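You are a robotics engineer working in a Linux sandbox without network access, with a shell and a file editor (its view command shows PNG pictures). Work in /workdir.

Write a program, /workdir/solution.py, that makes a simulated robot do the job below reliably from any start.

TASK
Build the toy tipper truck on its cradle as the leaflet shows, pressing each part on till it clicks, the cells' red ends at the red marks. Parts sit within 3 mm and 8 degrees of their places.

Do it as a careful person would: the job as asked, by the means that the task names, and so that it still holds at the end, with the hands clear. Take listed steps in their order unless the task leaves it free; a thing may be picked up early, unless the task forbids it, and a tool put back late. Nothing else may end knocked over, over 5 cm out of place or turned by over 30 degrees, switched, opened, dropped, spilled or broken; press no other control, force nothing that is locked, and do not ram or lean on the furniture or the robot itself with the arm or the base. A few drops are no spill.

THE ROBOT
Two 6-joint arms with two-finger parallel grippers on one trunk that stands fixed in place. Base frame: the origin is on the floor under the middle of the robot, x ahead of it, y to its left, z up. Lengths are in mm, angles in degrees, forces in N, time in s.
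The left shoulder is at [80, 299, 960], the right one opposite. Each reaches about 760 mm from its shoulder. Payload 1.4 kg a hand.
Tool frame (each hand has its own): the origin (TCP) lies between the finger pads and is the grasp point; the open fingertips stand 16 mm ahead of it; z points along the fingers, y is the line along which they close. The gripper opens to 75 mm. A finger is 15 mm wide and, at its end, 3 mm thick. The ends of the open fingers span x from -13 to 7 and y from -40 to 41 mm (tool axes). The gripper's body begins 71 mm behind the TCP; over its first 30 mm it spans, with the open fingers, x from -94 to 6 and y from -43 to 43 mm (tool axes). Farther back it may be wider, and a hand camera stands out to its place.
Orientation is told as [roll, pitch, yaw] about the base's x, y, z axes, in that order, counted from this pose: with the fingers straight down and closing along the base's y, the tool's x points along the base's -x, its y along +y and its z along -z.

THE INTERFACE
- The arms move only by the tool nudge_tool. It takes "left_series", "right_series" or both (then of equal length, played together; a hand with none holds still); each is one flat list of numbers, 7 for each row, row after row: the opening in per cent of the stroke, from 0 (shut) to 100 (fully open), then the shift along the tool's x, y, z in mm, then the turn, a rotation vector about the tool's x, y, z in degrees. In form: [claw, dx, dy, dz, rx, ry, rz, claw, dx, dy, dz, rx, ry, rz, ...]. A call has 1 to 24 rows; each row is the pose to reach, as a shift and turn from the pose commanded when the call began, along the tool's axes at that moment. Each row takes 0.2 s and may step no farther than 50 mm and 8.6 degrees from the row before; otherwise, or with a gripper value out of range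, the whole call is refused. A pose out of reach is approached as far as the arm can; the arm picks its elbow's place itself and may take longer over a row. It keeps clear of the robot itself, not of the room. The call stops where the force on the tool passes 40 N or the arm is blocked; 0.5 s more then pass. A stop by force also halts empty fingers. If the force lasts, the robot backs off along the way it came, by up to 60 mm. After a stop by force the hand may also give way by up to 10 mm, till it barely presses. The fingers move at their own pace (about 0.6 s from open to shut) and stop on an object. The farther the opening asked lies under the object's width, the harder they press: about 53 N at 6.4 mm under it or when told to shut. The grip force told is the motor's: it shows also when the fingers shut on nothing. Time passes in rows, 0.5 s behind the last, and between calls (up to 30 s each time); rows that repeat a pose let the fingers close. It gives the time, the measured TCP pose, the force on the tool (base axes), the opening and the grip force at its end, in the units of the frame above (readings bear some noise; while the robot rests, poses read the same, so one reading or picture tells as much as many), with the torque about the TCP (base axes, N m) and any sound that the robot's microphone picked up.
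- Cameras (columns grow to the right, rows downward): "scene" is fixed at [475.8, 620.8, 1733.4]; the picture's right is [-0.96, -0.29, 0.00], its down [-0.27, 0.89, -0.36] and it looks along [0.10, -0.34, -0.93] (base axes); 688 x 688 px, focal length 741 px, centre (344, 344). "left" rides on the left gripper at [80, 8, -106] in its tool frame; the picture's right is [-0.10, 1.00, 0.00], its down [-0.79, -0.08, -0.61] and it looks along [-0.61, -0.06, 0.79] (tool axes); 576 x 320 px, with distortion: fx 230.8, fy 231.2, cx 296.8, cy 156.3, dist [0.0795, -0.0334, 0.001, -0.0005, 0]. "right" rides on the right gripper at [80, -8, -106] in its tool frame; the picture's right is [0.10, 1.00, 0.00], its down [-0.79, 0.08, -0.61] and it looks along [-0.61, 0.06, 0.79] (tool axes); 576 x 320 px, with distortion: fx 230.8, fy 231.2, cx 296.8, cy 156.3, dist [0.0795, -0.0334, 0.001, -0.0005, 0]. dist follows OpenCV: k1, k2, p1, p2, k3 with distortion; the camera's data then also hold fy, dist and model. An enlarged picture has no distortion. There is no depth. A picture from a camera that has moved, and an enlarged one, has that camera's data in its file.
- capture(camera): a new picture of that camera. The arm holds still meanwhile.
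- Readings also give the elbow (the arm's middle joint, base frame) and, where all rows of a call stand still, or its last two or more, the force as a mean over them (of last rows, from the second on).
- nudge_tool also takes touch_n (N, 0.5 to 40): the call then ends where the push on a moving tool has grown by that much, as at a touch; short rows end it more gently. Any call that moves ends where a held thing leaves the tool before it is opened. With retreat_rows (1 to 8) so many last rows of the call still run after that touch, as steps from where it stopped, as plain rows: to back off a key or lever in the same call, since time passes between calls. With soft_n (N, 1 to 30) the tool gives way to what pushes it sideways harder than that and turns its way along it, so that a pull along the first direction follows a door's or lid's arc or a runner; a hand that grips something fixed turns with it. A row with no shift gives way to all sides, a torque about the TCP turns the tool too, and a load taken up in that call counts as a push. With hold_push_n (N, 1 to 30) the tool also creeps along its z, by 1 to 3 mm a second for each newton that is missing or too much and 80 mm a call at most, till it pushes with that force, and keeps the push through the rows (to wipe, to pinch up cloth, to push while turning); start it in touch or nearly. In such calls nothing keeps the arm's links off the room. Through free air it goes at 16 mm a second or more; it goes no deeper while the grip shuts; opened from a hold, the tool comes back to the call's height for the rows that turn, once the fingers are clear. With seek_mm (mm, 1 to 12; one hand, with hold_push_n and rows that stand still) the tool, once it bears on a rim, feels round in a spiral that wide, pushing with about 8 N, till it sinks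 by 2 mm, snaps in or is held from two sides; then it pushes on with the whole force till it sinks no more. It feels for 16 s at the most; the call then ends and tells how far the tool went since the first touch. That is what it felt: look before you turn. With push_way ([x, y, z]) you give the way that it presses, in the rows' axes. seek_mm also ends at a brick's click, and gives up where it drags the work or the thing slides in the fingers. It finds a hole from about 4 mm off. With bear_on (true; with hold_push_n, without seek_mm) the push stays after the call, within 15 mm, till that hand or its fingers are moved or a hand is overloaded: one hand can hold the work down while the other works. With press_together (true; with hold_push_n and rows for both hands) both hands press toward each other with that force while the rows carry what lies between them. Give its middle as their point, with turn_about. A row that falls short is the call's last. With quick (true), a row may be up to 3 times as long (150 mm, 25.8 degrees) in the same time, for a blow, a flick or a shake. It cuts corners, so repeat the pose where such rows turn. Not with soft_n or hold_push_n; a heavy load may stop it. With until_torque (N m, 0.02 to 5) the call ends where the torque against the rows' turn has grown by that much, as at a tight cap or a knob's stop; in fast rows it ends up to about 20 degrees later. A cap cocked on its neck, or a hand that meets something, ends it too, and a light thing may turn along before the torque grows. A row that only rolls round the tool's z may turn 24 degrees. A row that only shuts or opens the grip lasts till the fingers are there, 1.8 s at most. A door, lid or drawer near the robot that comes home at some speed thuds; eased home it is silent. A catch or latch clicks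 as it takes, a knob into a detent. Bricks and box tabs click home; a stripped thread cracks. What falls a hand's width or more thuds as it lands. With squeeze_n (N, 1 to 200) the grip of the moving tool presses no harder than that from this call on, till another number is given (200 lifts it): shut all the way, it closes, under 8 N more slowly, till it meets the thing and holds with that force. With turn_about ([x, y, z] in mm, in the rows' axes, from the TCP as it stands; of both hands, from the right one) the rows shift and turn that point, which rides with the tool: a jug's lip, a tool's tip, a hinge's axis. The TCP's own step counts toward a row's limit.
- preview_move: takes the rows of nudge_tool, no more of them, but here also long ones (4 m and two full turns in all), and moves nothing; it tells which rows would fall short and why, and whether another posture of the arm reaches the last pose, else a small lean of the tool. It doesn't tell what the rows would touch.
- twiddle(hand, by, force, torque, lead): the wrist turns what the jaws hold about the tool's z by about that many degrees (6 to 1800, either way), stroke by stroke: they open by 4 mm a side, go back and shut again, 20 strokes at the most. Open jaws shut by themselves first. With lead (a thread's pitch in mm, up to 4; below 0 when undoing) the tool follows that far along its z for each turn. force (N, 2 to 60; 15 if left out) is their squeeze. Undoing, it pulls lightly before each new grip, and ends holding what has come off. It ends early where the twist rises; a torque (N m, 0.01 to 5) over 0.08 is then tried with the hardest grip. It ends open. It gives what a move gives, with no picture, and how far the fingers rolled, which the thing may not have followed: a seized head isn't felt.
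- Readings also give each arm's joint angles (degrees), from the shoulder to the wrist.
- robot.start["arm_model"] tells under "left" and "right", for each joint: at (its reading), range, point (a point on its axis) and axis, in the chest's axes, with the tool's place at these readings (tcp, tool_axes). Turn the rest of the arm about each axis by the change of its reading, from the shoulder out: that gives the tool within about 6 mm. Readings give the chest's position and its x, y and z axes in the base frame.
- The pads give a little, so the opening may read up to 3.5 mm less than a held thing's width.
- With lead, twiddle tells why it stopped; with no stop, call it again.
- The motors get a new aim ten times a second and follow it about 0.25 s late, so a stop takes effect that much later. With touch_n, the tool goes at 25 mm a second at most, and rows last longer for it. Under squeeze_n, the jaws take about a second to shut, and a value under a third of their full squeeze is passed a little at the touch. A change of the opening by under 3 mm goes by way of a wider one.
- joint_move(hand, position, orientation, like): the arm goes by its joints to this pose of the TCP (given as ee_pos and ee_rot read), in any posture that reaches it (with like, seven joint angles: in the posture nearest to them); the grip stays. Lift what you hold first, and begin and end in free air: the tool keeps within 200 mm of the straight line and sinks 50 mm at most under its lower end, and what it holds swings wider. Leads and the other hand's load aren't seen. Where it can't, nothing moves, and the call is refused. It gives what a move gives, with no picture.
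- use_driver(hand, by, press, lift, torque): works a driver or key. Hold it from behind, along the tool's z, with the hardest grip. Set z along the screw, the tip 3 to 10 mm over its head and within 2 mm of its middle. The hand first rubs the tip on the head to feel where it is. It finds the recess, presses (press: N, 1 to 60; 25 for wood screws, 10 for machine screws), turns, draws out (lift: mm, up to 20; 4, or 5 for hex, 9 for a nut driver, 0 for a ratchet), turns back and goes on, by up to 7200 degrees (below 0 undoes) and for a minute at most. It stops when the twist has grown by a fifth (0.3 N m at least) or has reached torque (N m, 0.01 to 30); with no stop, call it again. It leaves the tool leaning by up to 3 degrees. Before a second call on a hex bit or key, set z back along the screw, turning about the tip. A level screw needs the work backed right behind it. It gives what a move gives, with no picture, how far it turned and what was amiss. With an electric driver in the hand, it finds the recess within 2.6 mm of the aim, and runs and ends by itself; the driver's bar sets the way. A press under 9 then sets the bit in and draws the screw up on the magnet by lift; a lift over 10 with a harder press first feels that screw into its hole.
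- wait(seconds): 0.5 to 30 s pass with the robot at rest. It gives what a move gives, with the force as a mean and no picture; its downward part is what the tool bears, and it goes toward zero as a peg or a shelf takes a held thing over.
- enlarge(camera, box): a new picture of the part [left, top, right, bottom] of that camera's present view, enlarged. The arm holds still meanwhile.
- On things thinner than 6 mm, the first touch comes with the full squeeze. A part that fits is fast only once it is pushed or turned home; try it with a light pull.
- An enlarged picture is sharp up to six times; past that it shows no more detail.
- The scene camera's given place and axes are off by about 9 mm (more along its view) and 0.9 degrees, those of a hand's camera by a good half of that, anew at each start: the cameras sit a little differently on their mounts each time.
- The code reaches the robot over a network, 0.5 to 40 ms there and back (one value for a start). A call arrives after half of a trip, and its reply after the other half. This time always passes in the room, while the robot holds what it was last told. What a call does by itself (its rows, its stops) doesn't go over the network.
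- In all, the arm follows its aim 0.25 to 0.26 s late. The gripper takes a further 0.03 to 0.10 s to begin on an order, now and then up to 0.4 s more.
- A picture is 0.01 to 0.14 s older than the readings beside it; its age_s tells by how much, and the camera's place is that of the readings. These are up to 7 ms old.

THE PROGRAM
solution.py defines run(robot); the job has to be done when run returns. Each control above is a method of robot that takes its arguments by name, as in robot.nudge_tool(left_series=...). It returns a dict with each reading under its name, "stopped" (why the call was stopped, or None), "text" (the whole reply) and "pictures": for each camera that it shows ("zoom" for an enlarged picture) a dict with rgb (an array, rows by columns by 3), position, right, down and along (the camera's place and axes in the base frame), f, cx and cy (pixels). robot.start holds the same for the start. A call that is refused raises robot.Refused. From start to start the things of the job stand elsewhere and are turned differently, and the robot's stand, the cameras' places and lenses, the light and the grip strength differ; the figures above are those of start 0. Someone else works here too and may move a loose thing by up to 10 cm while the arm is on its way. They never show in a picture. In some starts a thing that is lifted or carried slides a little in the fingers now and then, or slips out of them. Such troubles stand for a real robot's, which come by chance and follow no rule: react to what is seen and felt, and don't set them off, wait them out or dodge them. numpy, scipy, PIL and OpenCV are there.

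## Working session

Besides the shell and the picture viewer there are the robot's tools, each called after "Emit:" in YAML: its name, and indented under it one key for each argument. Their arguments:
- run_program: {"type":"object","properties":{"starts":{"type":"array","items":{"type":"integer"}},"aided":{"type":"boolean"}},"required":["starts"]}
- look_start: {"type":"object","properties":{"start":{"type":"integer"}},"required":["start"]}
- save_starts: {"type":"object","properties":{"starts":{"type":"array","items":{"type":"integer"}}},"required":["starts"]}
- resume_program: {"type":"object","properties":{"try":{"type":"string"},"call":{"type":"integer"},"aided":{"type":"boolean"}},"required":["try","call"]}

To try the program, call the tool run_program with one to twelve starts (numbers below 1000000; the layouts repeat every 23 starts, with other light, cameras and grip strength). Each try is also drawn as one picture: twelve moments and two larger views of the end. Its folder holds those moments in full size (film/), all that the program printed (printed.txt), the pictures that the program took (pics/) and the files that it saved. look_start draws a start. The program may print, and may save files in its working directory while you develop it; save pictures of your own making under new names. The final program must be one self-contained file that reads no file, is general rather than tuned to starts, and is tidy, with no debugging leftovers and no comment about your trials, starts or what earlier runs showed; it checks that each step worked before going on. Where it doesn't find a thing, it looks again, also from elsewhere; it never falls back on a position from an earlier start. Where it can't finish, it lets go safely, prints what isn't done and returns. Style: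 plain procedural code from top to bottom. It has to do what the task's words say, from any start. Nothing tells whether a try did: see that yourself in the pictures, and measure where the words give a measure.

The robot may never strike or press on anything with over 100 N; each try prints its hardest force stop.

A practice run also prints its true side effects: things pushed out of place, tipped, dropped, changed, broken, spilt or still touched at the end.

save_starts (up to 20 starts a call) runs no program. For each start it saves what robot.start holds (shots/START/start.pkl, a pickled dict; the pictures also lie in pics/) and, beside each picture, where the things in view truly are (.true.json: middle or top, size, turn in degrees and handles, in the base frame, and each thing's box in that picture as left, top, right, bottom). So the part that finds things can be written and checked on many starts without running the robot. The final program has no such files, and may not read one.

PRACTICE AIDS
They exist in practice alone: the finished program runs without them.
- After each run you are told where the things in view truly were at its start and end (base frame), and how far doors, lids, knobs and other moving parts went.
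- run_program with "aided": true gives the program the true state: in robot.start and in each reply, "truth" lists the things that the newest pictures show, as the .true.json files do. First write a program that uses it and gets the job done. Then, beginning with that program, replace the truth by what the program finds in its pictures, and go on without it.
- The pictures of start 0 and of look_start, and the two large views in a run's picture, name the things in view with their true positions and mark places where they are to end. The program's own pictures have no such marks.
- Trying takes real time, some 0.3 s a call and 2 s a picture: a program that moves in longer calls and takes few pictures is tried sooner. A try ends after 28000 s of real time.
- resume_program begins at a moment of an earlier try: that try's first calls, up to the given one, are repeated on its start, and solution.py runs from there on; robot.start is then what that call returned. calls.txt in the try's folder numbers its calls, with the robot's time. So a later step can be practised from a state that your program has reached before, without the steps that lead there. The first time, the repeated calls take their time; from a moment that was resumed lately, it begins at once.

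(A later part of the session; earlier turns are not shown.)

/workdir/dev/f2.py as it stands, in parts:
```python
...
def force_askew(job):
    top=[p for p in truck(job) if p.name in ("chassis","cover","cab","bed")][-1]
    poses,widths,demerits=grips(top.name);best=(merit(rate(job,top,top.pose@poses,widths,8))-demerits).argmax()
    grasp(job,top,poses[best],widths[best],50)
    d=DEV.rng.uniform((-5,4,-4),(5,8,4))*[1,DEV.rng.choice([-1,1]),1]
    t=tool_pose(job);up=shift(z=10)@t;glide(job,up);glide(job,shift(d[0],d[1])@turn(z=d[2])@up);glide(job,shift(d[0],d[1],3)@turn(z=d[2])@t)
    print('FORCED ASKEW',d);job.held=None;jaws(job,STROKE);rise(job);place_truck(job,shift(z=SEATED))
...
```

```bash
cd /workdir && sed -i 's|d=DEV.rng.uniform((-5,4,-4),(5,8,4))\*\[1,DEV.rng.choice(\[-1,1\]),1\]|d=DEV.rng.uniform((4,-3,-3),(6,3,3))*[DEV.rng.choice([-1,1]),1,1]|' dev/f2.py && grep -n "uniform" dev/f2.py && cat > dev/plans.py <<'E'
SEED=1
PLANS={120:{'cover1':'askew','cab1':'askew'},121:{'axle1':'askew','beacon1':'askew'},122:{'gearbox1':'askew','wheel4':'askew','bed1':'askew'}}
E
python3 build.py dev/x3.py dev/plans.py dev/f2.py dev/r.py && rm -rf /tmp/src_046 && cp -r src /tmp/src_046 && cat src/7_survey.py && cat /tmp/ws.py && cat dev/wrap.py
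```

```text
9:    d=DEV.rng.uniform((4,-3,-3),(6,3,3))*[DEV.rng.choice([-1,1]),1,1]
# ---------------------------------------------------------------- finding the things on the table

TABLE_HEIGHTS = (750, 800, 700, 850, 650)
WORK_AREA = np.mgrid[-380:351:4, -260:81:4, 0:1].reshape(3, -1).T
WIDE_AREA = np.mgrid[-400:421:3, -290:141:3, 0:1].reshape(3, -1).T
PLAINEST_FIRST = ("cell", "bed", "cab", "cover", "beacon", "axle", "chassis", "wheel", "gearbox")
FOLDED_OUTWARD = np.array([-67.0, 4, 97, 79, 90, 0])


def new_thing(name, pose=None):
    """A thing of the job. Without a pose it counts as lost till it is found."""
    return SimpleNamespace(name=name, pose=pose, home=pose, lost=pose is None, fitted=False, taken=False,
                           sought=False, guessed=[], seat=None)


def balance_colours(job, view, camera):
    spots = np.array([spot for _, spot in KINDS["cradle"].spots])
    shown = spots[in_sight(view, spots, [view.hand])]
    if len(shown):
        job.balance[camera] = CRADLE_COLOUR / np.median(view.rgb[cells_of(view, project(view, shown))], 0).clip(60)


def find_cradle(job):
    """Find the cradle with the scene camera, which faces the leaflet. Make its frame the one that places
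    are told in, and choose the arm."""
    view = make_view(job.robot.capture(camera="scene")["pictures"]["scene"])
    places = np.mgrid[150:900:5, -1000:1001:5, 0:1].reshape(3, -1).T
    places = places[length(abs(places[:, :2]) - abs(job.arm.points[0, :2])) < 780]
    found = (pose for height in TABLE_HEIGHTS
             for score, pose in detect_upright(view, "cradle", places + [0, 0, height], 1) if score > 1.12)
    pose, job.scene = next(found, None), view.pose
    if pose is None:
        raise Trouble("the cradle doesn't show")
    if apply(inv(pose), view.pose[:3, 3])[1] > 0:
        pose = pose @ turn(z=180)
    use_arm(job, "left" if pose[1, 3] > 0 else "right")
    take_readings(job, job.robot.wait(seconds=0.5))
    view = look(job, corners([new_thing("cradle", pose)], 40), "scene")
    sight = apply(inv(pose), view.pose[:3, 3])
    spread = np.diag([3.0, 3, 0, 0, 0, 2])
    spread[:3, 2] = 25 * sight / length(sight)
    job.base = inv(fit([(KINDS["cradle"].form, view)], pose, spread[:, [0, 1, 2, 5]]).pose)
    job.scene = view.pose = job.base @ view.pose
    view.hand = (view.hand[0], tool_pose(job))
    balance_colours(job, view, "scene")
    job.things[0].pose, job.things[0].lost, job.things[0].fitted = np.eye(4), False, True
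    jump(job, job.joints)


def ways_round(name, pose):
    """An upright pose, and those turned about the thing's middle that it may be mistaken for."""
    middle = shift(*KINDS[name].middle)
    angles = dict(cover=(0, 90), cab=(0, 90, 180, 270), wheel=(0,)).get(name, range(0, KINDS[name].period, 180))
    return [pose @ middle @ turn(z=angle) @ inv(middle) for angle in angles]


def best_way_round(view, name, pose, spread):
    """Fit a thing as it is thought to lie and turned round: the best score of edges and colours, and that pose."""
    fits = [fit([(KINDS[name].form, view)], way, spread) for way in ways_round(name, pose)]
    score, pose = best_apart([(f.share + colour_share(view, KINDS[name], f.pose), f.pose) for f in fits])[0]
    return score, right_way_round(view, pose) if name == "wheel" else pose


def facing_out(job, name, pose):
    """A pose, spun to suit the arm if it is that of a round thing whose axis stands upright."""
    if not on_end(name, pose):
        return pose
    x, y, _ = pose[:3, HANDLES[name][0][0]]
    angle = bearing(job, pose[:3, 3]) + 90 - np.degrees(np.arctan2(y, x))
    return pose @ spun(name, angle * pose[2, AXES[name]].round())


def note_pose(job, thing, pose):
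    """Take a thing as found. Where it is found first is its home."""
    thing.pose, thing.lost = facing_out(job, thing.name, pose), False
    if thing.home is None:
        thing.home = thing.pose.copy()


def spot(job, view, camera, thing):
    """Look for a lost thing in a view of the table, and make sure of it in a closer one."""
    places = WORK_AREA + [0, 0, KINDS[thing.name].rest]
    for other in (other for other in others(job) if other.name != "holder"):
        local, size = apply(inv(other.pose), places), KINDS[other.name]
        places = places[((local < size.low - 6) | (local > size.high + 6))[:, :2].any(1)]
    best, found = 1.0, None
    for _, pose in detect_upright(block(job, view, []), thing.name, places, 3):
        close = look(job, corners([new_thing(thing.name, pose)], 20), camera)
        score, pose = best_way_round(close, thing.name, pose, (2, 2, 0, 0, 0, 3 * (KINDS[thing.name].period > 1)))
        best, found = (score, pose) if score > best else (best, found)
        if best > 1.2:
            break
    if found is not None:
        note_pose(job, thing, found)


def spot_lost(job, camera="scene"):
    view = look(job, WORK_AREA, camera)
    for thing in sorted((t for t in job.things if t.lost), key=lambda t: PLAINEST_FIRST.index(t.name)):
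        spot(job, view, camera, thing)


def step_aside(job):
    travel(job, FOLDED_OUTWARD)


def survey(job):
    """Find the lost things: with the scene camera, and failing that with the hand's, from several places."""
    step_aside(job)
    spot_lost(job)
    for anchor, azimuth, tilt in (((30, -190, 130), 110, 5), ((-110, -130, 130), 150, 25), ((200, -130, 130), 90, 0)):
        if any(thing.lost for thing in job.things):
            hover(job, anchor, azimuth, tilt)
            spot_lost(job, job.side)


def note_table(job, thing):
    """Keep a picture of the table with a thing blotted out, to tell later where that thing has got to.
    For one that is lost already, an earlier picture tells more."""
    if thing.lost and job.before is not None:
        return
    view = look(job, WIDE_AREA, "scene")
    job.before = view.rgb.astype(np.float32)
    if not thing.lost:
        cv2.fillConvexPoly(job.before, cv2.convexHull(project(view, corners([thing])).astype(np.int32)), (-99,) * 3)


def changes(job, view):
    """Masks of the largest patches in which a view differs from the picture that was kept."""
    gain = np.median((view.rgb + 1.0) / (job.before.clip(0) + 1))
    difference = abs(cv2.GaussianBlur(view.rgb - gain * job.before, (0, 0), 1)).max(2)
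    mask = cv2.morphologyEx(np.uint8(difference > 9 + 3 * np.median(difference)), cv2.MORPH_OPEN, np.ones((3, 3)))
    count, labels = cv2.connectedComponents(cv2.dilate(mask, np.ones((13, 13))))
    patches = [mask * (labels == label) for label in range(1, count)]
    return sorted((patch for patch in patches if patch.sum() > 30), key=lambda patch: -int(patch.sum()))[:4]


def look_at_change(job, view, patch):
    """A close view of a patch of change, with no edges but those in it."""
    pixels = np.argwhere(patch)[:, ::-1]
    rays = np.c_[(np.vstack([pixels.min(0) - 10, pixels.max(0) + 10]) - view.centre) / view.f, np.ones(2)]
    close = look(job, apply(view.pose, 1000 * rays), "scene")
    scale = close.f / view.f
    mask = cv2.warpAffine(patch, np.c_[scale * np.eye(2), close.centre - scale * (view.centre - 0.5)], close.size)
    close.maps["change"] = mask > 0
    inside = cv2.dilate(mask, np.ones((int(6 * scale),) * 2))[cells_of(close, close.places)] > 0
    set_edges(close, close.places[inside], close.angles[inside], close.strengths[inside])
    return close


def relief(job):
    """A function that tells how high the known things reach at places on the table. Rods don't count."""
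    def cells(points):
        return tuple(np.moveaxis(points[..., :2] / 2 + 350, -1, 0).astype(int).clip(0, 699))

    tops = np.zeros((700, 700))
    for other in others(job):
        points = skin(KINDS[other.name].form.solids, 1.5)
        points = apply(other.pose, points[abs(points[:, 1]) < 20] if other.name in ("axle", "gearbox") else points)
        np.maximum.at(tops, cells(points), points[:, 2])
    return lambda points: tops[cells(points)]


def come_to_rest(ground, body, places):
    """Places for the middle of a body of points, each brought to the height at which it rests on the ground."""
    return np.c_[places[:, :2], (ground(places[:, None] + 0.85 * body) - body[:, 2]).max(1)]


def fallen_poses(view, name, ground):
    """Turns that a fallen thing may have, each with the places near a change where it would rest on the ground."""
    floor = WIDE_AREA + ground(WIDE_AREA)[:, None] * [0, 0, 1]
    area = WIDE_AREA[np.any([shows(view, "change", floor + [0, 0, height]) for height in (7, 16, 28, 44)], 0)]
    leaning = dict(cell=[(0, y) for y in range(-24, 25, 12)], wheel=[(x, 0) for x in range(0, 91, 15)], axle=[UPRIGHT])
    points = np.random.default_rng(0).permutation(KINDS[name].skin)[:200]
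    for lie in leaning.get(name, [UPRIGHT] + LIES.get(name, [])):
        for angle in range(0, 1 if on_end(name, turn(*lie)) else 360, 12):
            turned = turn(z=angle) @ turn(*lie) @ shift(*-KINDS[name].middle)
            yield turned, come_to_rest(ground, apply(turned, points), area)


def likely_poses(thing, seats, ground):
    """Where a lost thing is apt to be: in a seat, or round about under the place where it was last."""
    poses = [shift(*-2 * seat.way) @ seat_pose(seat) for seat in seats]
    if thing.pose is not None:
        middle, around = middle_of(thing), np.mgrid[-27:28:9, -9:10:9, 0:1].reshape(3, -1).T
        places = come_to_rest(ground, apply(thing.pose, KINDS[thing.name].skin) - middle, middle + around)
        poses += [shift(*place - middle) @ thing.pose for place in places]
    return poses


def fit_fallen(job, view, name, pose, ground, spread):
    """The score and the pose of a fit that lets a thing lean. What nearly lies flat on the table is made to,
    and what leans on nothing or lies within something scores less."""
    sort = KINDS[name]
    axes = np.diag(np.array(freedom(name, 0, 7), float))
    axes[:3, :3] = pose[:3, :3].T * spread
    result = fit([(sort.form, view)], pose, axes[:, axes.any(0)], pose @ shift(*sort.middle))
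    score = result.share * result.count / (result.count + 50) + 0.6 * colour_share(view, fallen(name), result.pose)
    thing = new_thing(name, result.pose)
    flat, middle = lying(name, lie_of(thing)), middle_of(thing)
    flat = turn(z=heading(thing.pose @ inv(flat))) @ flat
    floor = ground(middle + 0.7 * apply(flat, sort.skin)).max()
    height = floor + apply(flat, sort.middle)[2]
    score -= 0.3 * (clearance(thing.pose[None], sort.skin, [], 0, [LEAFLET])[0] < -24)
    if floor < 8 and length(gap(thing.pose, flat)[3:]) < 9 and abs(height - middle[2]) < 10:
        sight = view.pose[:3, 3] - middle
        x, y, _ = middle + sight * (height - middle[2]) / sight[2]
        return score + 0.06, shift(x, y, floor) @ flat
    return score - 0.25 * (abs(clearance(thing.pose[None], sort.skin, others(job), 6, [LEAFLET])[0]) > 5), thing.pose


def spot_fallen(job, view, thing, ground, poses):
    """Scored poses, from the best down, for a thing that lies about at one of these in a view of a change."""
    poses = [pose for pose in poses if shows(view, "change", apply(pose, KINDS[thing.name].skin)).mean() > 0.1]
    return sorted((fit_fallen(job, view, thing.name, pose, ground, (3, 3, 1.5)) for pose in poses),
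                  key=lambda result: -result[0])


def look_over(job, points):
    """Go to where the hand's camera sees the most of these points, and give its view from there."""
    middle = points.mean(0)
    ways = np.array(list(product((55, 85, 115), (-40, 0, 40), (-30, 0, 30), (-15, 5, 25, 45))))
    tools = np.array([shift(*middle) @ turn(z=bearing(job, middle) + aside) @ hand_pose((ahead, 0, height), 0, tilt)
                      for height, aside, ahead, tilt in ways])
    marks = rate(job, None, tools, np.full(len(tools), STROKE), 0).clip(max=4) - length(ways - [55, 0, 0, 15]) / 300
    view = make_view(job.robot.start["pictures"][job.side])
    for k in np.flatnonzero(marks > 0):
        view.pose, view.hand = tools[k] @ job.eye, (hand_shape(STROKE), tools[k])
        marks[k] += 3 * len(in_sight(view, points, block(job, view, []).blockers)) / len(points)
    jaws(job, STROKE)
    travel(job, joints_for(job, tools[marks.argmax()]))
    locate_hand(job, look(job, corners(truck(job))))
    view = look(job, np.vstack([points + way for way in 20 * np.vstack([np.eye(3), -np.eye(3)])]))
    view.maps["change"] = np.ones(view.rgb.shape[:2], bool)
    return view


def make_sure(job, close, thing, ground, guesses):
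    """The best score and pose for a thing by both cameras, once the scene camera has made its guesses.
    A place where the hand has reached for it in vain scores less."""
    points = KINDS[thing.name].skin[::5]
    view = look_over(job, np.vstack([apply(pose, points) for _, pose in guesses[:8]]))
    more = detect(view, fallen(thing.name), fallen_poses(close, thing.name, ground), 8, 0.3)
    results = []
    for score, pose in guesses[:8] + spot_fallen(job, close, thing, ground, more)[:6]:
        second, seen = fit_fallen(job, view, thing.name, pose, ground, (4, 4, 4))
        shown = len(in_sight(view, apply(pose, points), view.blockers)) / len(points)
        score += 0.15 * (not thing.taken and pose[2, 2] > 0.95)
        score -= 0.15 * sum(length(apply(pose - other, KINDS[thing.name].middle)) < 8 for other in thing.guessed)
        results.append((score + second, seen, view) if second > 0.6
                       else (score + 0.6 - shown * (0.6 - second), pose, close))
    score, pose, view = max(results, key=lambda result: result[0])
    return score, right_way_round(view, pose) if thing.name == "wheel" else pose


def seek(job, thing, seats):
    """Find a thing that fell or was moved: among what has changed on the table, or else anywhere."""
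    step_aside(job)
    view, ground, finds = look(job, WIDE_AREA, "scene"), relief(job), []
    for patch in changes(job, view):
        close = look_at_change(job, view, patch)
        if len(close.places) > 30:
            poses = detect(close, fallen(thing.name), fallen_poses(close, thing.name, ground), 10, 0.3)
            guesses = spot_fallen(job, close, thing, ground, poses + likely_poses(thing, seats, ground))
            finds += [(close, guesses)] * bool(guesses and guesses[0][0] > 0.55)
    best, found = 1.3, None
    for close, guesses in sorted(finds, key=lambda find: -find[1][0][0]):
        if best < 1.75:
            score, pose = make_sure(job, close, thing, ground, guesses)
            best, found = (score, pose) if score > best else (best, found)
    if found is None:
        return survey(job)
    note_pose(job, thing, found)
    thing.sought, thing.guessed = True, thing.guessed + [thing.pose.copy()]


def find_hand(job):
    """Learn how the hand truly stands by looking at the cradle from several sides."""
    job.errors, job.doubt, seen = np.zeros(18), first_doubt(job), 0
    for anchor, azimuth, tilt in (((40, -80, 150), 115, 15), ((40, -30, 100), 75, 40),
                                  ((0, -10, 110), 110, 25), ((-15, -5, 110), 180, 35)):
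        hover(job, anchor, azimuth, tilt)
        view = look(job, corners(truck(job), 10 if seen else 60))
        if locate_hand(job, view):
            if not seen and len(truck(job)) == 1:
                balance_colours(job, view, job.side)
            seen += 1
    if seen < 2:
        raise Trouble("the hand's camera doesn't see the cradle")
import glob,re,sys
for f in sorted(glob.glob('/workdir/runs/%s_start*/log.txt'%sys.argv[1])):
    out=[];cur='';on=False
    for l in open(f):
        if l.startswith('== CK') and 'seek' not in l and 'stuck' not in l:
            out.append(l.split()[2][:3]+':'+cur);cur=''
        elif l.startswith(' offer'): cur+='o'
        elif l.startswith(' poke'): cur+='p'
        elif l.startswith(' squeeze_on'): cur+='q'
        elif l.startswith(' set_down'): cur+='d'
        elif l.startswith('  SEEK'): cur+='S'
        elif 'heard' in l and 'pop' in l: cur+='!'
        elif 'stopped' in l: cur+='#'
        elif not l.startswith((' ','==')): cur+='t'
    print(f.split('/')[-2],' '.join(out[1:]),cur)
import pickle,time,os,copy
np.set_printoptions(suppress=True,precision=1,linewidth=220)
WB0=shift(601,175.8,748)@turn(z=-135)
DEV=SimpleNamespace(calls=0,pics=0,job=None,overlays=True,verbose=True,last=None,t0=time.time(),truth=None,log=[],quiet=False,cap=1e9)
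import builtins
def print(*a,**k):
    s=' '.join(map(str,a))
    if os.path.basename(os.getcwd()).count('_start'):
        open('log.txt','a').write(s+'\n')
        if not s.startswith((' ','==')): builtins.print(f'[{DEV.calls}]',s[:150])
    else: builtins.print(*a,**k)
class Proxy:
    def __init__(s,r): s.r=r;s.start=r.start;s.Refused=r.Refused
    def __getattr__(s,n):
        def f(**k):
            DEV.calls+=1
            if DEV.calls>DEV.cap: DEV.cap=1e9;raise TimeoutError('cap')
            o=getattr(s.r,n)(**k)
            if 'truth' in o: DEV.truth=o['truth']
            t=[l for l in o['text'].split('\n') if not l.startswith(('left_','right_','clock','chest','left joints','right joints','truth','stops so far'))]
            if n not in('enlarge','capture') and (t or o['stopped']): print(f'  [{DEV.calls}]',(' | '.join(t) or o['stopped'])[:400])
            if n not in('enlarge','capture') and '_start' in os.getcwd():
                a='right' if 'right_series' in k or k.get('hand')=='right' else 'left'
                open('trace.txt','a').write(f"{DEV.calls} {__import__('sys')._getframe(2).f_code.co_name}<{__import__('sys')._getframe(3).f_code.co_name} t {o.get('clock')} p {o.get(a+'_ee_pos')} w {o.get(a+'_width')} g {o.get(a+'_grip_force')} F {o.get(a+'_wrist_force')} q {o.get(a+'_joint angles')} {' '.join(t)[:120]}\n")
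            return o
        return f
def overlay(view,items,name,gamma=.7):
    im=(255*(view.rgb/255.)**gamma).astype(np.uint8)
    for form,pose in items:
        p,a=visible_edges(form,pose,view)
        if len(p)<5: continue
        px,an=image_edges(view,apply(pose,p),a@pose[:3,:3].T);n,m,ap=match_edges(view,px,an)
        for q,ok in zip(px,(abs(m)<1)&(ap<2.5)):
            x,y=int(q[0]),int(q[1]);im[y:y+2,x:x+2]=(0,255,0) if ok else (255,0,255)
    cv2.putText(im,name,(4,14),0,.5,(255,255,0),1);cv2.imwrite(name.split()[0]+'.jpg',im[...,::-1])
_fit=fit
def fit(sights,pose,spread,pivot=None):
    import sys
    t=time.time();r=_fit(sights,pose,spread,pivot);who=sys._getframe(1).f_code.co_name
    if who not in('detect_upright','<listcomp>','best_way_round') and not DEV.quiet:
        DEV.pics+=1;d=gap(r.pose@inv(pose)@(pose if pivot is None else pivot),pose if pivot is None else pivot)
        if DEV.verbose: print(f'  o{DEV.pics:03d} {who} share {r.share:.2f} n {r.count} d {d} {time.time()-t:.1f}s')
        if DEV.overlays: overlay(sights[-1][1],[(sights[-1][0],r.pose)],f'o{DEV.pics:03d} {who} {r.share:.2f}')
    return r
def true_pose(t):
    n=t['name'].split()[-1];K=KINDS[n]
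    p=shift(*apply(inv(WB0),t['centre']))@turn(z=t['yaw']+135)@shift(*-(K.low+K.high)/2)
    return n,p
def show_truth(job,*names):
    DEV.calls+=1;T=job.robot.r.capture(camera='scene').get('truth',[])
    for t in T:
        if t['name'].split()[-1] not in KINDS: continue
        n,p=true_pose(t)
        if n in names: print('  TRUE',n,p[:3,3],wrap(t['yaw']+135),'tilt',t['tilt'])
def snap(job,name,pt=None,w=115):
    c=job.robot.start['pictures']['scene'];d=apply(WB0,tool_pose(job)[:3,3] if pt is None else pt)-c['position']
    x,y=c['cx']+c['f']*(d@c['right'])/(d@c['along']),c['cy']+c['f']*(d@c['down'])/(d@c['along'])
    cv2.imwrite(name+'.jpg',job.robot.enlarge(camera='scene',box=[int(x-w/2),int(y-w/2),int(x+w/2),int(y+w/2)])['pictures']['zoom']['rgb'][...,::-1])
def checkpoint(job,name):
    r=job.robot;job.robot=None;pickle.dump((job,r.start,DEV.calls,DEV.pics),open(f'ck_{name}.pkl','wb'));job.robot=r
    print(f'== CK {name} call {DEV.calls} clock {job.reply["clock"]} real {time.time()-DEV.t0:.0f}')
def restore(robot,path):
    job,start,DEV.calls,DEV.pics=pickle.load(open('/workdir/runs/'+path,'rb'));job.robot=Proxy(robot);job.robot.start=start
    return job
def aided_things(T):
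    out=[SimpleNamespace(name='cradle',pose=np.eye(4),fitted=True)]
    for t in T:
        if t['name'].split()[-1] not in KINDS: continue
        n,p=true_pose(t);p[2,3]=KINDS[n].rest;out.append(SimpleNamespace(name=n,pose=p,fitted=False))
    return out
```

Emit:
run_program:
  starts: [142,165,188,120,121,122,123,124,125,126,127,138]
  aided: true

```text
start 142: the program ran to its end; ended at 2073 s after 1125 calls; force stops 0; side effects: none; picture: runs/046_start142/film.png
truly, at the start (base frame, mm): truck chassis middle [536.0, 224.0, 765.0], turned -136.0 degrees; drive gearbox middle [508.0, 350.0, 759.0], turned -58.0 degrees; front axle middle [394.0, 270.0, 755.0], turned -54.0 degrees; truck wheel middle [439.0, 73.0, 776.0], turned -135.0 degrees; truck wheel middle [382.0, 17.0, 776.0], turned -135.0 degrees; truck wheel middle [482.0, 30.0, 776.0], turned -135.0 degrees; truck wheel middle [425.0, -26.0, 776.0], turned -135.0 degrees; pen cell middle [365.0, 169.0, 761.0], turned -135.0 degrees; pen cell middle [393.0, 142.0, 761.0], turned -135.0 degrees; battery cover middle [584.0, 433.0, 758.0], turned -148.0 degrees; truck cab middle [638.0, 330.0, 776.0], turned -133.0 degrees; roof beacon middle [687.0, 364.0, 756.0], turned -105.0 degrees; tipper bed middle [751.0, 303.0, 769.0], turned -145.0 degrees
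truly, at the end (base frame, mm): truck chassis middle [351.0, 53.0, 774.0], turned -135.0 degrees; drive gearbox middle [389.0, 90.0, 771.0], turned -136.0 degrees; front axle middle [310.0, 13.0, 767.0], turned 44.0 degrees; truck wheel middle [284.0, 40.0, 770.0], turned -136.0 degrees; truck wheel middle [382.0, 17.0, 776.0], turned -135.0 degrees; truck wheel middle [686.0, 181.0, 763.0], turned -116.0 degrees; truck wheel middle [425.0, -26.0, 776.0], turned -135.0 degrees; pen cell middle [338.0, 55.0, 774.0], turned -136.0 degrees; pen cell middle [353.0, 40.0, 771.0], turned 45.0 degrees; battery cover middle [346.0, 47.0, 774.0], turned -136.0 degrees; truck cab middle [638.0, 330.0, 776.0], turned -133.0 degrees; roof beacon middle [687.0, 364.0, 756.0], turned -105.0 degrees; tipper bed middle [751.0, 303.0, 769.0], turned -145.0 degrees
[400] wheel: the truck doesn't show as it should
[454] wheel: the wheel lies badly in the fingers
[696] wheel: the fingers can't get at the wheel
[699] wheel: the fingers can't get at the wheel
[706] wheel: the hand can't reach there
[709] wheel: the fingers can't get at the wheel
[712] wheel: the fingers can't get at the wheel
[721] wheel: the fingers can't get at the wheel
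[724] wheel: the fingers can't get at the wheel
[737] wheel: the wheel isn't where it was
[814] wheel: the wheel isn't where it was
[843] wheel: the wheel isn't where it was
[872] wheel: the wheel isn't where it was
[900] wheel: the wheel isn't where it was
[929] wheel: the wheel isn't where it was
[958] wheel: the wheel isn't where it was
[987] wheel: the wheel isn't where it was
[1016] wheel: the wheel isn't where it was
[1046] wheel: the wheel isn't where it was
[1075] wheel: the wheel isn't where it was
[1103] wheel: the wheel isn't where it was
[1123] part cap
[1126] Not fitted: wheel, wheel, wheel, cab, bed, beacon

start 165: the program ran to its end; ended at 1950 s after 1303 calls; force stops 0; side effects: none; picture: runs/046_start165/film.png
truly, at the start (base frame, mm): truck chassis middle [536.0, 224.0, 765.0], turned -136.0 degrees; drive gearbox middle [508.0, 350.0, 759.0], turned -57.0 degrees; front axle middle [394.0, 270.0, 755.0], turned -53.0 degrees; truck wheel middle [439.0, 73.0, 776.0], turned -135.0 degrees; truck wheel middle [382.0, 17.0, 776.0], turned -135.0 degrees; truck wheel middle [482.0, 30.0, 776.0], turned -135.0 degrees; truck wheel middle [425.0, -26.0, 776.0], turned -135.0 degrees; pen cell middle [365.0, 169.0, 761.0], turned -135.0 degrees; pen cell middle [393.0, 142.0, 761.0], turned -135.0 degrees; battery cover middle [584.0, 433.0, 758.0], turned -148.0 degrees; truck cab middle [638.0, 331.0, 776.0], turned -133.0 degrees; roof beacon middle [687.0, 364.0, 756.0], turned -105.0 degrees; tipper bed middle [751.0, 303.0, 769.0], turned -145.0 degrees
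truly, at the end (base frame, mm): truck chassis middle [598.0, 175.0, 805.0], turned -135.0 degrees; drive gearbox middle [636.0, 213.0, 803.0], turned -136.0 degrees; front axle middle [558.0, 135.0, 798.0], turned 45.0 degrees; truck wheel middle [500.0, 193.0, 756.0], turned -135.0 degrees; truck wheel middle [382.0, 17.0, 776.0], turned -135.0 degrees; truck wheel middle [702.0, 183.0, 768.0], turned -86.0 degrees; truck wheel middle [425.0, -26.0, 776.0], turned -135.0 degrees; pen cell middle [585.0, 177.0, 805.0], turned -136.0 degrees; pen cell middle [600.0, 162.0, 804.0], turned 46.0 degrees; battery cover middle [593.0, 170.0, 805.0], turned -135.0 degrees; truck cab middle [638.0, 331.0, 776.0], turned -133.0 degrees; roof beacon middle [687.0, 364.0, 756.0], turned -105.0 degrees; tipper bed middle [751.0, 303.0, 769.0], turned -145.0 degrees
[392] wheel: the wheel doesn't show in the fingers
[442] wheel: the wheel lies badly in the fingers
[535] wheel: the wheel lies badly in the fingers
[617] wheel: the fingers can't get at the wheel
[620] wheel: the fingers can't get at the wheel
[630] wheel: the wheel isn't where it was
[654] wheel: the fingers can't get at the wheel
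[657] wheel: the fingers can't get at the wheel
[666] wheel: the fingers can't get at the wheel
[669] wheel: the fingers can't get at the wheel
[690] wheel: the fingers didn't close on the wheel
[699] wheel: the hand can't reach there
[702] wheel: the fingers can't get at the wheel
[711] wheel: the fingers can't get at the wheel
[714] wheel: the fingers can't get at the wheel
[722] wheel: the wheel isn't where it was
[737] wheel: the fingers can't get at the wheel
[740] wheel: the fingers can't get at the wheel
[749] wheel: the fingers can't get at the wheel
[752] wheel: the fingers can't get at the wheel
[813] wheel: the fingers can't get at the wheel
[816] wheel: the fingers can't get at the wheel
[826] wheel: the wheel isn't where it was
[843] wheel: the fingers can't get at the wheel
[846] wheel: the fingers can't get at the wheel
[855] wheel: the fingers can't get at the wheel
[858] wheel: the fingers can't get at the wheel
[1019] wheel: the wheel lies badly in the fingers
[1267] wheel: the wheel left the fingers
[1290] wheel: the hand can't get at the wheel
[1293] wheel: the hand can't get at the wheel
[1296] wheel: the hand can't get at the wheel
[1300] part cap
[1303] Not fitted: wheel, wheel, wheel, wheel, cab, bed, beacon

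start 188: the program ran to its end; ended at 1796 s after 966 calls; force stops 0; side effects: none; picture: runs/046_start188/film.png
truly, at the start (base frame, mm): truck chassis middle [536.0, 224.0, 765.0], turned -136.0 degrees; drive gearbox middle [508.0, 350.0, 759.0], turned -58.0 degrees; front axle middle [394.0, 270.0, 755.0], turned -54.0 degrees; truck wheel middle [439.0, 73.0, 776.0], turned -135.0 degrees; truck wheel middle [382.0, 17.0, 776.0], turned -135.0 degrees; truck wheel middle [482.0, 30.0, 776.0], turned -135.0 degrees; truck wheel middle [425.0, -26.0, 776.0], turned -135.0 degrees; pen cell middle [365.0, 169.0, 761.0], turned -135.0 degrees; pen cell middle [393.0, 142.0, 761.0], turned -135.0 degrees; battery cover middle [584.0, 433.0, 758.0], turned -148.0 degrees; truck cab middle [638.0, 330.0, 776.0], turned -133.0 degrees; roof beacon middle [687.0, 364.0, 756.0], turned -105.0 degrees; tipper bed middle [751.0, 303.0, 769.0], turned -145.0 degrees
truly, at the end (base frame, mm): truck chassis middle [352.0, 55.0, 774.0], turned -133.0 degrees; drive gearbox middle [389.0, 94.0, 771.0], turned -134.0 degrees; front axle middle [313.0, 13.0, 767.0], turned 46.0 degrees; truck wheel middle [286.0, 39.0, 770.0], turned -134.0 degrees; truck wheel middle [382.0, 17.0, 776.0], turned -135.0 degrees; truck wheel middle [690.0, 185.0, 763.0], turned -129.0 degrees; truck wheel middle [425.0, -26.0, 776.0], turned -135.0 degrees; pen cell middle [339.0, 56.0, 775.0], turned -136.0 degrees; pen cell middle [355.0, 42.0, 772.0], turned 47.0 degrees; battery cover middle [347.0, 49.0, 774.0], turned -133.0 degrees; truck cab middle [638.0, 330.0, 776.0], turned -133.0 degrees; roof beacon middle [687.0, 364.0, 756.0], turned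 -105.0 degrees; tipper bed middle [751.0, 303.0, 769.0], turned -145.0 degrees
[422] wheel: the wheel lies badly in the fingers
[427] wheel: the truck doesn't show as it should
[432] wheel: the truck doesn't show as it should
[514] wheel: the fingers can't get at the wheel
[517] wheel: the fingers can't get at the wheel
[527] wheel: the wheel isn't where it was
[551] wheel: the fingers can't get at the wheel
[554] wheel: the fingers can't get at the wheel
[563] wheel: the fingers can't get at the wheel
[566] wheel: the fingers can't get at the wheel
[622] wheel: the wheel isn't where it was
[649] wheel: the wheel isn't where it was
[677] wheel: the wheel isn't where it was
[704] wheel: the wheel isn't where it was
[732] wheel: the wheel isn't where it was
[759] wheel: the wheel isn't where it was
[787] wheel: the wheel isn't where it was
[815] wheel: the wheel isn't where it was
[844] wheel: the wheel isn't where it was
[871] wheel: the wheel isn't where it was
[899] wheel: the wheel isn't where it was
[926] wheel: the wheel isn't where it was
[954] wheel: the wheel isn't where it was
[965] part cap
[967] Not fitted: wheel, wheel, wheel, cab, bed, beacon

start 120: the program ran to its end; ended at 1036 s after 711 calls; force stops 0; side effects: none; picture: runs/046_start120/film.png
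truly, at the start (base frame, mm): truck chassis middle [529.0, 231.0, 765.0], turned -129.0 degrees; drive gearbox middle [513.0, 371.0, 759.0], turned -44.0 degrees; front axle middle [428.0, 276.0, 755.0], turned -33.0 degrees; truck wheel middle [439.0, 73.0, 776.0], turned -135.0 degrees; truck wheel middle [382.0, 17.0, 776.0], turned -135.0 degrees; truck wheel middle [482.0, 30.0, 776.0], turned -135.0 degrees; truck wheel middle [425.0, -26.0, 776.0], turned -135.0 degrees; pen cell middle [365.0, 169.0, 761.0], turned -135.0 degrees; pen cell middle [393.0, 142.0, 761.0], turned -135.0 degrees; battery cover middle [630.0, 397.0, 758.0], turned -138.0 degrees; truck cab middle [675.0, 333.0, 776.0], turned -147.0 degrees; roof beacon middle [747.0, 430.0, 756.0], turned -171.0 degrees; tipper bed middle [759.0, 298.0, 769.0], turned -134.0 degrees
truly, at the end (base frame, mm): truck chassis middle [598.0, 175.0, 805.0], turned -135.0 degrees; front axle middle [558.0, 135.0, 798.0], turned 44.0 degrees; truck wheel middle [532.0, 161.0, 798.0], turned -136.0 degrees; truck wheel middle [618.0, 247.0, 798.0], turned -135.0 degrees; truck wheel middle [671.0, 194.0, 798.0], turned -135.0 degrees; truck wheel middle [584.0, 108.0, 798.0], turned -136.0 degrees; pen cell middle [585.0, 177.0, 804.0], turned -135.0 degrees; pen cell middle [600.0, 162.0, 804.0], turned 45.0 degrees; battery cover middle [593.0, 170.0, 805.0], turned -135.0 degrees; truck cab middle [554.0, 131.0, 834.0], turned -135.0 degrees; roof beacon middle [557.0, 134.0, 865.0], turned 165.0 degrees; tipper bed middle [622.0, 198.0, 837.0], turned -135.0 degrees
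[347] FORCED ASKEW [ 4.1 -1.7 -1.2]
[571] FORCED ASKEW [4.6 0.5 2.8]
[711] The truck is built.

start 121: the program ran to its end; ended at 1141 s after 777 calls; force stops 0; side effects: none; picture: runs/046_start121/film.png
truly, at the start (base frame, mm): truck chassis middle [530.0, 243.0, 765.0], turned -131.0 degrees; drive gearbox middle [512.0, 375.0, 759.0], turned -45.0 degrees; front axle middle [462.0, 280.0, 755.0], turned -53.0 degrees; truck wheel middle [439.0, 73.0, 776.0], turned -135.0 degrees; truck wheel middle [382.0, 17.0, 776.0], turned -135.0 degrees; truck wheel middle [482.0, 30.0, 776.0], turned -135.0 degrees; truck wheel middle [425.0, -26.0, 776.0], turned -135.0 degrees; pen cell middle [365.0, 169.0, 761.0], turned -135.0 degrees; pen cell middle [393.0, 142.0, 761.0], turned -135.0 degrees; battery cover middle [620.0, 428.0, 758.0], turned -133.0 degrees; truck cab middle [684.0, 371.0, 776.0], turned -135.0 degrees; roof beacon middle [744.0, 457.0, 756.0], turned -105.0 degrees; tipper bed middle [786.0, 348.0, 769.0], turned -139.0 degrees
truly, at the end (base frame, mm): truck chassis middle [599.0, 175.0, 805.0], turned -134.0 degrees; drive gearbox middle [636.0, 213.0, 803.0], turned -134.0 degrees; front axle middle [559.0, 134.0, 798.0], turned 46.0 degrees; truck wheel middle [532.0, 160.0, 798.0], turned -134.0 degrees; truck wheel middle [618.0, 248.0, 798.0], turned -134.0 degrees; truck wheel middle [671.0, 196.0, 798.0], turned -134.0 degrees; truck wheel middle [586.0, 108.0, 798.0], turned -134.0 degrees; pen cell middle [586.0, 177.0, 805.0], turned -135.0 degrees; pen cell middle [601.0, 162.0, 804.0], turned 46.0 degrees; battery cover middle [594.0, 170.0, 805.0], turned -134.0 degrees; truck cab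 middle [556.0, 130.0, 834.0], turned -134.0 degrees; roof beacon middle [559.0, 133.0, 865.0], turned -130.0 degrees; tipper bed middle [622.0, 198.0, 837.0], turned -134.0 degrees
[143] FORCED ASKEW [-5.3 -0.2 -0.4]
[768] FORCED ASKEW [-4.2  0.5  2.5]
[777] The truck is built.

start 122: the program ran to its end; ended at 733 s after 488 calls; force stops 0; side effects: none; picture: runs/046_start122/film.png
truly, at the start (base frame, mm): truck chassis middle [536.0, 241.0, 765.0], turned -124.0 degrees; drive gearbox middle [516.0, 361.0, 759.0], turned -44.0 degrees; front axle middle [391.0, 256.0, 755.0], turned -57.0 degrees; truck wheel middle [439.0, 73.0, 776.0], turned -135.0 degrees; truck wheel middle [382.0, 17.0, 776.0], turned -135.0 degrees; truck wheel middle [482.0, 30.0, 776.0], turned -135.0 degrees; truck wheel middle [425.0, -26.0, 776.0], turned -135.0 degrees; pen cell middle [365.0, 169.0, 761.0], turned -135.0 degrees; pen cell middle [384.0, 133.0, 761.0], turned -135.0 degrees; battery cover middle [602.0, 432.0, 758.0], turned -159.0 degrees; truck cab middle [692.0, 377.0, 776.0], turned -142.0 degrees; roof beacon middle [739.0, 453.0, 756.0], turned -157.0 degrees; tipper bed middle [745.0, 309.0, 769.0], turned -134.0 degrees
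truly, at the end (base frame, mm): truck chassis middle [609.0, 184.0, 808.0], turned -135.0 degrees; drive gearbox middle [646.0, 222.0, 808.0], turned -135.0 degrees; front axle middle [569.0, 144.0, 799.0], turned 45.0 degrees; truck wheel middle [439.0, 73.0, 776.0], turned -135.0 degrees; truck wheel middle [382.0, 17.0, 776.0], turned -135.0 degrees; truck wheel middle [482.0, 30.0, 776.0], turned -135.0 degrees; truck wheel middle [425.0, -26.0, 776.0], turned -135.0 degrees; pen cell middle [596.0, 186.0, 807.0], turned -135.0 degrees; pen cell middle [384.0, 133.0, 761.0], turned -135.0 degrees; battery cover middle [602.0, 432.0, 758.0], turned -159.0 degrees; truck cab middle [692.0, 377.0, 776.0], turned -142.0 degrees; roof beacon middle [739.0, 453.0, 756.0], turned -157.0 degrees; tipper bed middle [745.0, 309.0, 769.0], turned -134.0 degrees
[192] FORCED ASKEW [ 4.8 -1.6  2.4]
[239] cell: the truck doesn't show as it should
[244] cell: the truck doesn't show as it should
[249] cell: the truck doesn't show as it should
[283] cell: the truck doesn't show as it should
[288] cell: the truck doesn't show as it should
[293] cell: the truck doesn't show as it should
[328] cell: the truck doesn't show as it should
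[333] cell: the truck doesn't show as it should
[338] cell: the truck doesn't show as it should
[373] cell: the truck doesn't show as it should
[378] cell: the truck doesn't show as it should
[383] cell: the truck doesn't show as it should
[449] the chassis isn't where it was
[461] the chassis isn't where it was
[473] the chassis isn't where it was
[485] the chassis isn't where it was
[488] Not fitted: cell, cover, wheel, wheel, wheel, wheel, cab, bed, beacon

start 123: the program ran to its end; ended at 1031 s after 641 calls; force stops 0; side effects: none; picture: runs/046_start123/film.png
truly, at the start (base frame, mm): truck chassis middle [532.0, 250.0, 765.0], turned -130.0 degrees; drive gearbox middle [511.0, 369.0, 759.0], turned -57.0 degrees; front axle middle [438.0, 278.0, 755.0], turned -61.0 degrees; truck wheel middle [439.0, 73.0, 776.0], turned -135.0 degrees; truck wheel middle [382.0, 17.0, 776.0], turned -135.0 degrees; truck wheel middle [482.0, 30.0, 776.0], turned -135.0 degrees; truck wheel middle [425.0, -26.0, 776.0], turned -135.0 degrees; pen cell middle [365.0, 169.0, 761.0], turned -135.0 degrees; pen cell middle [393.0, 142.0, 761.0], turned -135.0 degrees; battery cover middle [641.0, 431.0, 758.0], turned -145.0 degrees; truck cab middle [694.0, 369.0, 776.0], turned -133.0 degrees; roof beacon middle [722.0, 418.0, 756.0], turned -144.0 degrees; tipper bed middle [781.0, 346.0, 769.0], turned -137.0 degrees
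truly, at the end (base frame, mm): truck chassis middle [599.0, 174.0, 805.0], turned -135.0 degrees; drive gearbox middle [637.0, 212.0, 803.0], turned -135.0 degrees; front axle middle [559.0, 134.0, 798.0], turned 46.0 degrees; truck wheel middle [430.0, 278.0, 756.0], turned 120.0 degrees; truck wheel middle [382.0, 17.0, 776.0], turned -135.0 degrees; truck wheel middle [482.0, 30.0, 776.0], turned -135.0 degrees; truck wheel middle [425.0, -26.0, 776.0], turned -135.0 degrees; pen cell middle [586.0, 177.0, 804.0], turned -135.0 degrees; pen cell middle [601.0, 161.0, 805.0], turned 46.0 degrees; battery cover middle [594.0, 169.0, 805.0], turned -135.0 degrees; truck cab middle [694.0, 369.0, 776.0], turned -133.0 degrees; roof beacon middle [722.0, 418.0, 756.0], turned -144.0 degrees; tipper bed middle [781.0, 346.0, 769.0], turned -137.0 degrees
[120] axle: stopped in row 4 (left hand): the held thing left the tool; the commanded pose is now the measured one
[330] wheel: the wheel left the fingers
[379] wheel: the wheel was moved
[398] wheel: the wheel was moved
[417] wheel: the wheel was moved
[436] wheel: the wheel was moved
[455] wheel: the wheel was moved
[475] wheel: the wheel was moved
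[494] wheel: the wheel was moved
[513] wheel: the wheel was moved
[532] wheel: the wheel was moved
[551] wheel: the wheel was moved
[571] wheel: the wheel was moved
[590] wheel: the wheel was moved
[609] wheel: the wheel was moved
[628] wheel: the wheel was moved
[638] the wheel can't be fitted
[641] Not fitted: wheel, wheel, wheel, wheel, cab, bed, beacon

start 124: the program ran to its end; ended at 1094 s after 731 calls; force stops 0; side effects: none; picture: runs/046_start124/film.png
truly, at the start (base frame, mm): truck chassis middle [527.0, 222.0, 765.0], turned -137.0 degrees; drive gearbox middle [537.0, 350.0, 759.0], turned -53.0 degrees; front axle middle [466.0, 267.0, 755.0], turned -64.0 degrees; truck wheel middle [439.0, 73.0, 776.0], turned -135.0 degrees; truck wheel middle [382.0, 17.0, 776.0], turned -135.0 degrees; truck wheel middle [482.0, 30.0, 776.0], turned -135.0 degrees; truck wheel middle [425.0, -26.0, 776.0], turned -135.0 degrees; pen cell middle [365.0, 169.0, 761.0], turned -135.0 degrees; pen cell middle [393.0, 142.0, 761.0], turned -135.0 degrees; battery cover middle [586.0, 426.0, 758.0], turned -115.0 degrees; truck cab middle [689.0, 367.0, 776.0], turned -136.0 degrees; roof beacon middle [728.0, 463.0, 756.0], turned -125.0 degrees; tipper bed middle [793.0, 332.0, 769.0], turned -122.0 degrees
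truly, at the end (base frame, mm): truck chassis middle [598.0, 175.0, 805.0], turned -135.0 degrees; drive gearbox middle [637.0, 212.0, 803.0], turned -135.0 degrees; front axle middle [558.0, 135.0, 798.0], turned 44.0 degrees; truck wheel middle [532.0, 161.0, 798.0], turned -136.0 degrees; truck wheel middle [619.0, 247.0, 798.0], turned -135.0 degrees; truck wheel middle [671.0, 194.0, 798.0], turned -135.0 degrees; truck wheel middle [584.0, 108.0, 798.0], turned -136.0 degrees; pen cell middle [585.0, 177.0, 804.0], turned -135.0 degrees; pen cell middle [601.0, 162.0, 805.0], turned 45.0 degrees; battery cover middle [593.0, 169.0, 805.0], turned -135.0 degrees; truck cab middle [554.0, 131.0, 834.0], turned -135.0 degrees; roof beacon middle [557.0, 134.0, 865.0], turned -149.0 degrees; tipper bed middle [622.0, 198.0, 837.0], turned -135.0 degrees
[54] chassis: the chassis isn't where it was
[584] bed: the bed was moved
[731] The truck is built.

start 125: the program ran to its end; ended at 998 s after 692 calls; force stops 0; side effects: none; picture: runs/046_start125/film.png
truly, at the start (base frame, mm): truck chassis middle [547.0, 250.0, 765.0], turned -134.0 degrees; drive gearbox middle [493.0, 334.0, 759.0], turned -35.0 degrees; front axle middle [412.0, 257.0, 755.0], turned -60.0 degrees; truck wheel middle [439.0, 73.0, 776.0], turned -135.0 degrees; truck wheel middle [382.0, 17.0, 776.0], turned -135.0 degrees; truck wheel middle [482.0, 30.0, 776.0], turned -135.0 degrees; truck wheel middle [425.0, -26.0, 776.0], turned -135.0 degrees; pen cell middle [365.0, 169.0, 761.0], turned -135.0 degrees; pen cell middle [393.0, 142.0, 761.0], turned -135.0 degrees; battery cover middle [630.0, 446.0, 758.0], turned -140.0 degrees; truck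 cab middle [674.0, 365.0, 776.0], turned -138.0 degrees; roof beacon middle [738.0, 422.0, 756.0], turned -107.0 degrees; tipper bed middle [758.0, 314.0, 769.0], turned -141.0 degrees
truly, at the end (base frame, mm): truck chassis middle [599.0, 175.0, 805.0], turned -136.0 degrees; drive gearbox middle [637.0, 212.0, 803.0], turned -136.0 degrees; front axle middle [558.0, 135.0, 798.0], turned 44.0 degrees; truck wheel middle [532.0, 162.0, 798.0], turned -136.0 degrees; truck wheel middle [619.0, 247.0, 798.0], turned -136.0 degrees; truck wheel middle [671.0, 194.0, 798.0], turned -136.0 degrees; truck wheel middle [584.0, 108.0, 798.0], turned -136.0 degrees; pen cell middle [586.0, 178.0, 805.0], turned -137.0 degrees; pen cell middle [601.0, 162.0, 805.0], turned 44.0 degrees; battery cover middle [593.0, 170.0, 805.0], turned -136.0 degrees; truck cab middle [554.0, 132.0, 834.0], turned -135.0 degrees; roof beacon middle [557.0, 135.0, 865.0], turned -130.0 degrees; tipper bed middle [623.0, 198.0, 837.0], turned -136.0 degrees
[692] The truck is built.

start 126: the program ran to its end; ended at 1021 s after 705 calls; force stops 0; side effects: none; picture: runs/046_start126/film.png
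truly, at the start (base frame, mm): truck chassis middle [559.0, 248.0, 765.0], turned -137.0 degrees; drive gearbox middle [529.0, 358.0, 759.0], turned -68.0 degrees; front axle middle [452.0, 273.0, 755.0], turned -62.0 degrees; truck wheel middle [439.0, 73.0, 776.0], turned -135.0 degrees; truck wheel middle [382.0, 17.0, 776.0], turned -135.0 degrees; truck wheel middle [482.0, 30.0, 776.0], turned -135.0 degrees; truck wheel middle [425.0, -26.0, 776.0], turned -135.0 degrees; pen cell middle [365.0, 169.0, 761.0], turned -135.0 degrees; pen cell middle [393.0, 142.0, 761.0], turned -135.0 degrees; battery cover middle [635.0, 415.0, 758.0], turned -110.0 degrees; truck cab middle [686.0, 348.0, 776.0], turned -127.0 degrees; roof beacon middle [758.0, 440.0, 756.0], turned -139.0 degrees; tipper bed middle [763.0, 314.0, 769.0], turned -132.0 degrees
truly, at the end (base frame, mm): truck chassis middle [599.0, 175.0, 805.0], turned -136.0 degrees; drive gearbox middle [637.0, 212.0, 803.0], turned -136.0 degrees; front axle middle [558.0, 135.0, 798.0], turned 44.0 degrees; truck wheel middle [532.0, 162.0, 798.0], turned -136.0 degrees; truck wheel middle [620.0, 246.0, 798.0], turned -136.0 degrees; truck wheel middle [671.0, 193.0, 798.0], turned -136.0 degrees; truck wheel middle [584.0, 108.0, 798.0], turned -136.0 degrees; pen cell middle [586.0, 177.0, 804.0], turned -136.0 degrees; pen cell middle [601.0, 162.0, 804.0], turned 45.0 degrees; battery cover middle [593.0, 169.0, 805.0], turned -136.0 degrees; truck cab middle [554.0, 131.0, 834.0], turned -135.0 degrees; roof beacon middle [557.0, 134.0, 865.0], turned -163.0 degrees; tipper bed middle [623.0, 197.0, 837.0], turned -135.0 degrees
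[705] The truck is built.

start 127: the program ran to its end; ended at 1058 s after 708 calls; force stops 0; side effects: none; picture: runs/046_start127/film.png
truly, at the start (base frame, mm): truck chassis middle [532.0, 230.0, 765.0], turned -132.0 degrees; drive gearbox middle [531.0, 347.0, 759.0], turned -30.0 degrees; front axle middle [452.0, 269.0, 755.0], turned -29.0 degrees; truck wheel middle [439.0, 73.0, 776.0], turned -135.0 degrees; truck wheel middle [382.0, 17.0, 776.0], turned -135.0 degrees; truck wheel middle [482.0, 30.0, 776.0], turned -135.0 degrees; truck wheel middle [425.0, -26.0, 776.0], turned -135.0 degrees; pen cell middle [365.0, 169.0, 761.0], turned -135.0 degrees; pen cell middle [393.0, 142.0, 761.0], turned -135.0 degrees; battery cover middle [679.0, 435.0, 758.0], turned -141.0 degrees; truck cab middle [636.0, 318.0, 776.0], turned -141.0 degrees; roof beacon middle [727.0, 398.0, 756.0], turned -127.0 degrees; tipper bed middle [770.0, 316.0, 769.0], turned -130.0 degrees
truly, at the end (base frame, mm): truck chassis middle [599.0, 175.0, 805.0], turned -135.0 degrees; front axle middle [558.0, 135.0, 798.0], turned 45.0 degrees; truck wheel middle [532.0, 161.0, 798.0], turned -135.0 degrees; truck wheel middle [618.0, 247.0, 798.0], turned -134.0 degrees; truck wheel middle [671.0, 195.0, 798.0], turned -134.0 degrees; truck wheel middle [585.0, 109.0, 798.0], turned -135.0 degrees; pen cell middle [586.0, 178.0, 804.0], turned -135.0 degrees; pen cell middle [601.0, 162.0, 804.0], turned 45.0 degrees; battery cover middle [593.0, 170.0, 805.0], turned -135.0 degrees; truck cab middle [555.0, 131.0, 834.0], turned -135.0 degrees; roof beacon middle [558.0, 134.0, 865.0], turned -149.0 degrees; tipper bed middle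 [622.0, 198.0, 837.0], turned -135.0 degrees
[708] The truck is built.

start 138: the program ran to its end; ended at 1053 s after 737 calls; force stops 0; side effects: none; picture: runs/046_start138/film.png
truly, at the start (base frame, mm): truck chassis middle [546.0, 263.0, 765.0], turned -135.0 degrees; drive gearbox middle [512.0, 330.0, 759.0], turned -40.0 degrees; front axle middle [423.0, 254.0, 755.0], turned -51.0 degrees; truck wheel middle [439.0, 73.0, 776.0], turned -135.0 degrees; truck wheel middle [382.0, 17.0, 776.0], turned -135.0 degrees; truck wheel middle [482.0, 30.0, 776.0], turned -135.0 degrees; truck wheel middle [425.0, -26.0, 776.0], turned -135.0 degrees; pen cell middle [365.0, 169.0, 761.0], turned -135.0 degrees; pen cell middle [393.0, 142.0, 761.0], turned -135.0 degrees; battery cover middle [600.0, 417.0, 758.0], turned -133.0 degrees; truck cab middle [681.0, 368.0, 776.0], turned -128.0 degrees; roof beacon middle [770.0, 439.0, 756.0], turned -136.0 degrees; tipper bed middle [786.0, 354.0, 769.0], turned -135.0 degrees
truly, at the end (base frame, mm): truck chassis middle [599.0, 175.0, 805.0], turned -136.0 degrees; drive gearbox middle [637.0, 212.0, 803.0], turned -136.0 degrees; front axle middle [558.0, 135.0, 798.0], turned 44.0 degrees; truck wheel middle [532.0, 162.0, 798.0], turned -136.0 degrees; truck wheel middle [620.0, 247.0, 798.0], turned -136.0 degrees; truck wheel middle [671.0, 193.0, 798.0], turned -136.0 degrees; truck wheel middle [584.0, 108.0, 798.0], turned -136.0 degrees; pen cell middle [586.0, 177.0, 804.0], turned -136.0 degrees; pen cell middle [601.0, 162.0, 804.0], turned 45.0 degrees; battery cover middle [593.0, 169.0, 805.0], turned -135.0 degrees; truck cab middle [554.0, 131.0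, 834.0], turned -136.0 degrees; roof beacon middle [557.0, 134.0, 865.0], turned -153.0 degrees; tipper bed middle [623.0, 198.0, 837.0], turned -136.0 degrees
[681] beacon: stopped in row 1 (left hand): the held thing left the tool; the commanded pose is now the measured one
[737] The truck is built.
```

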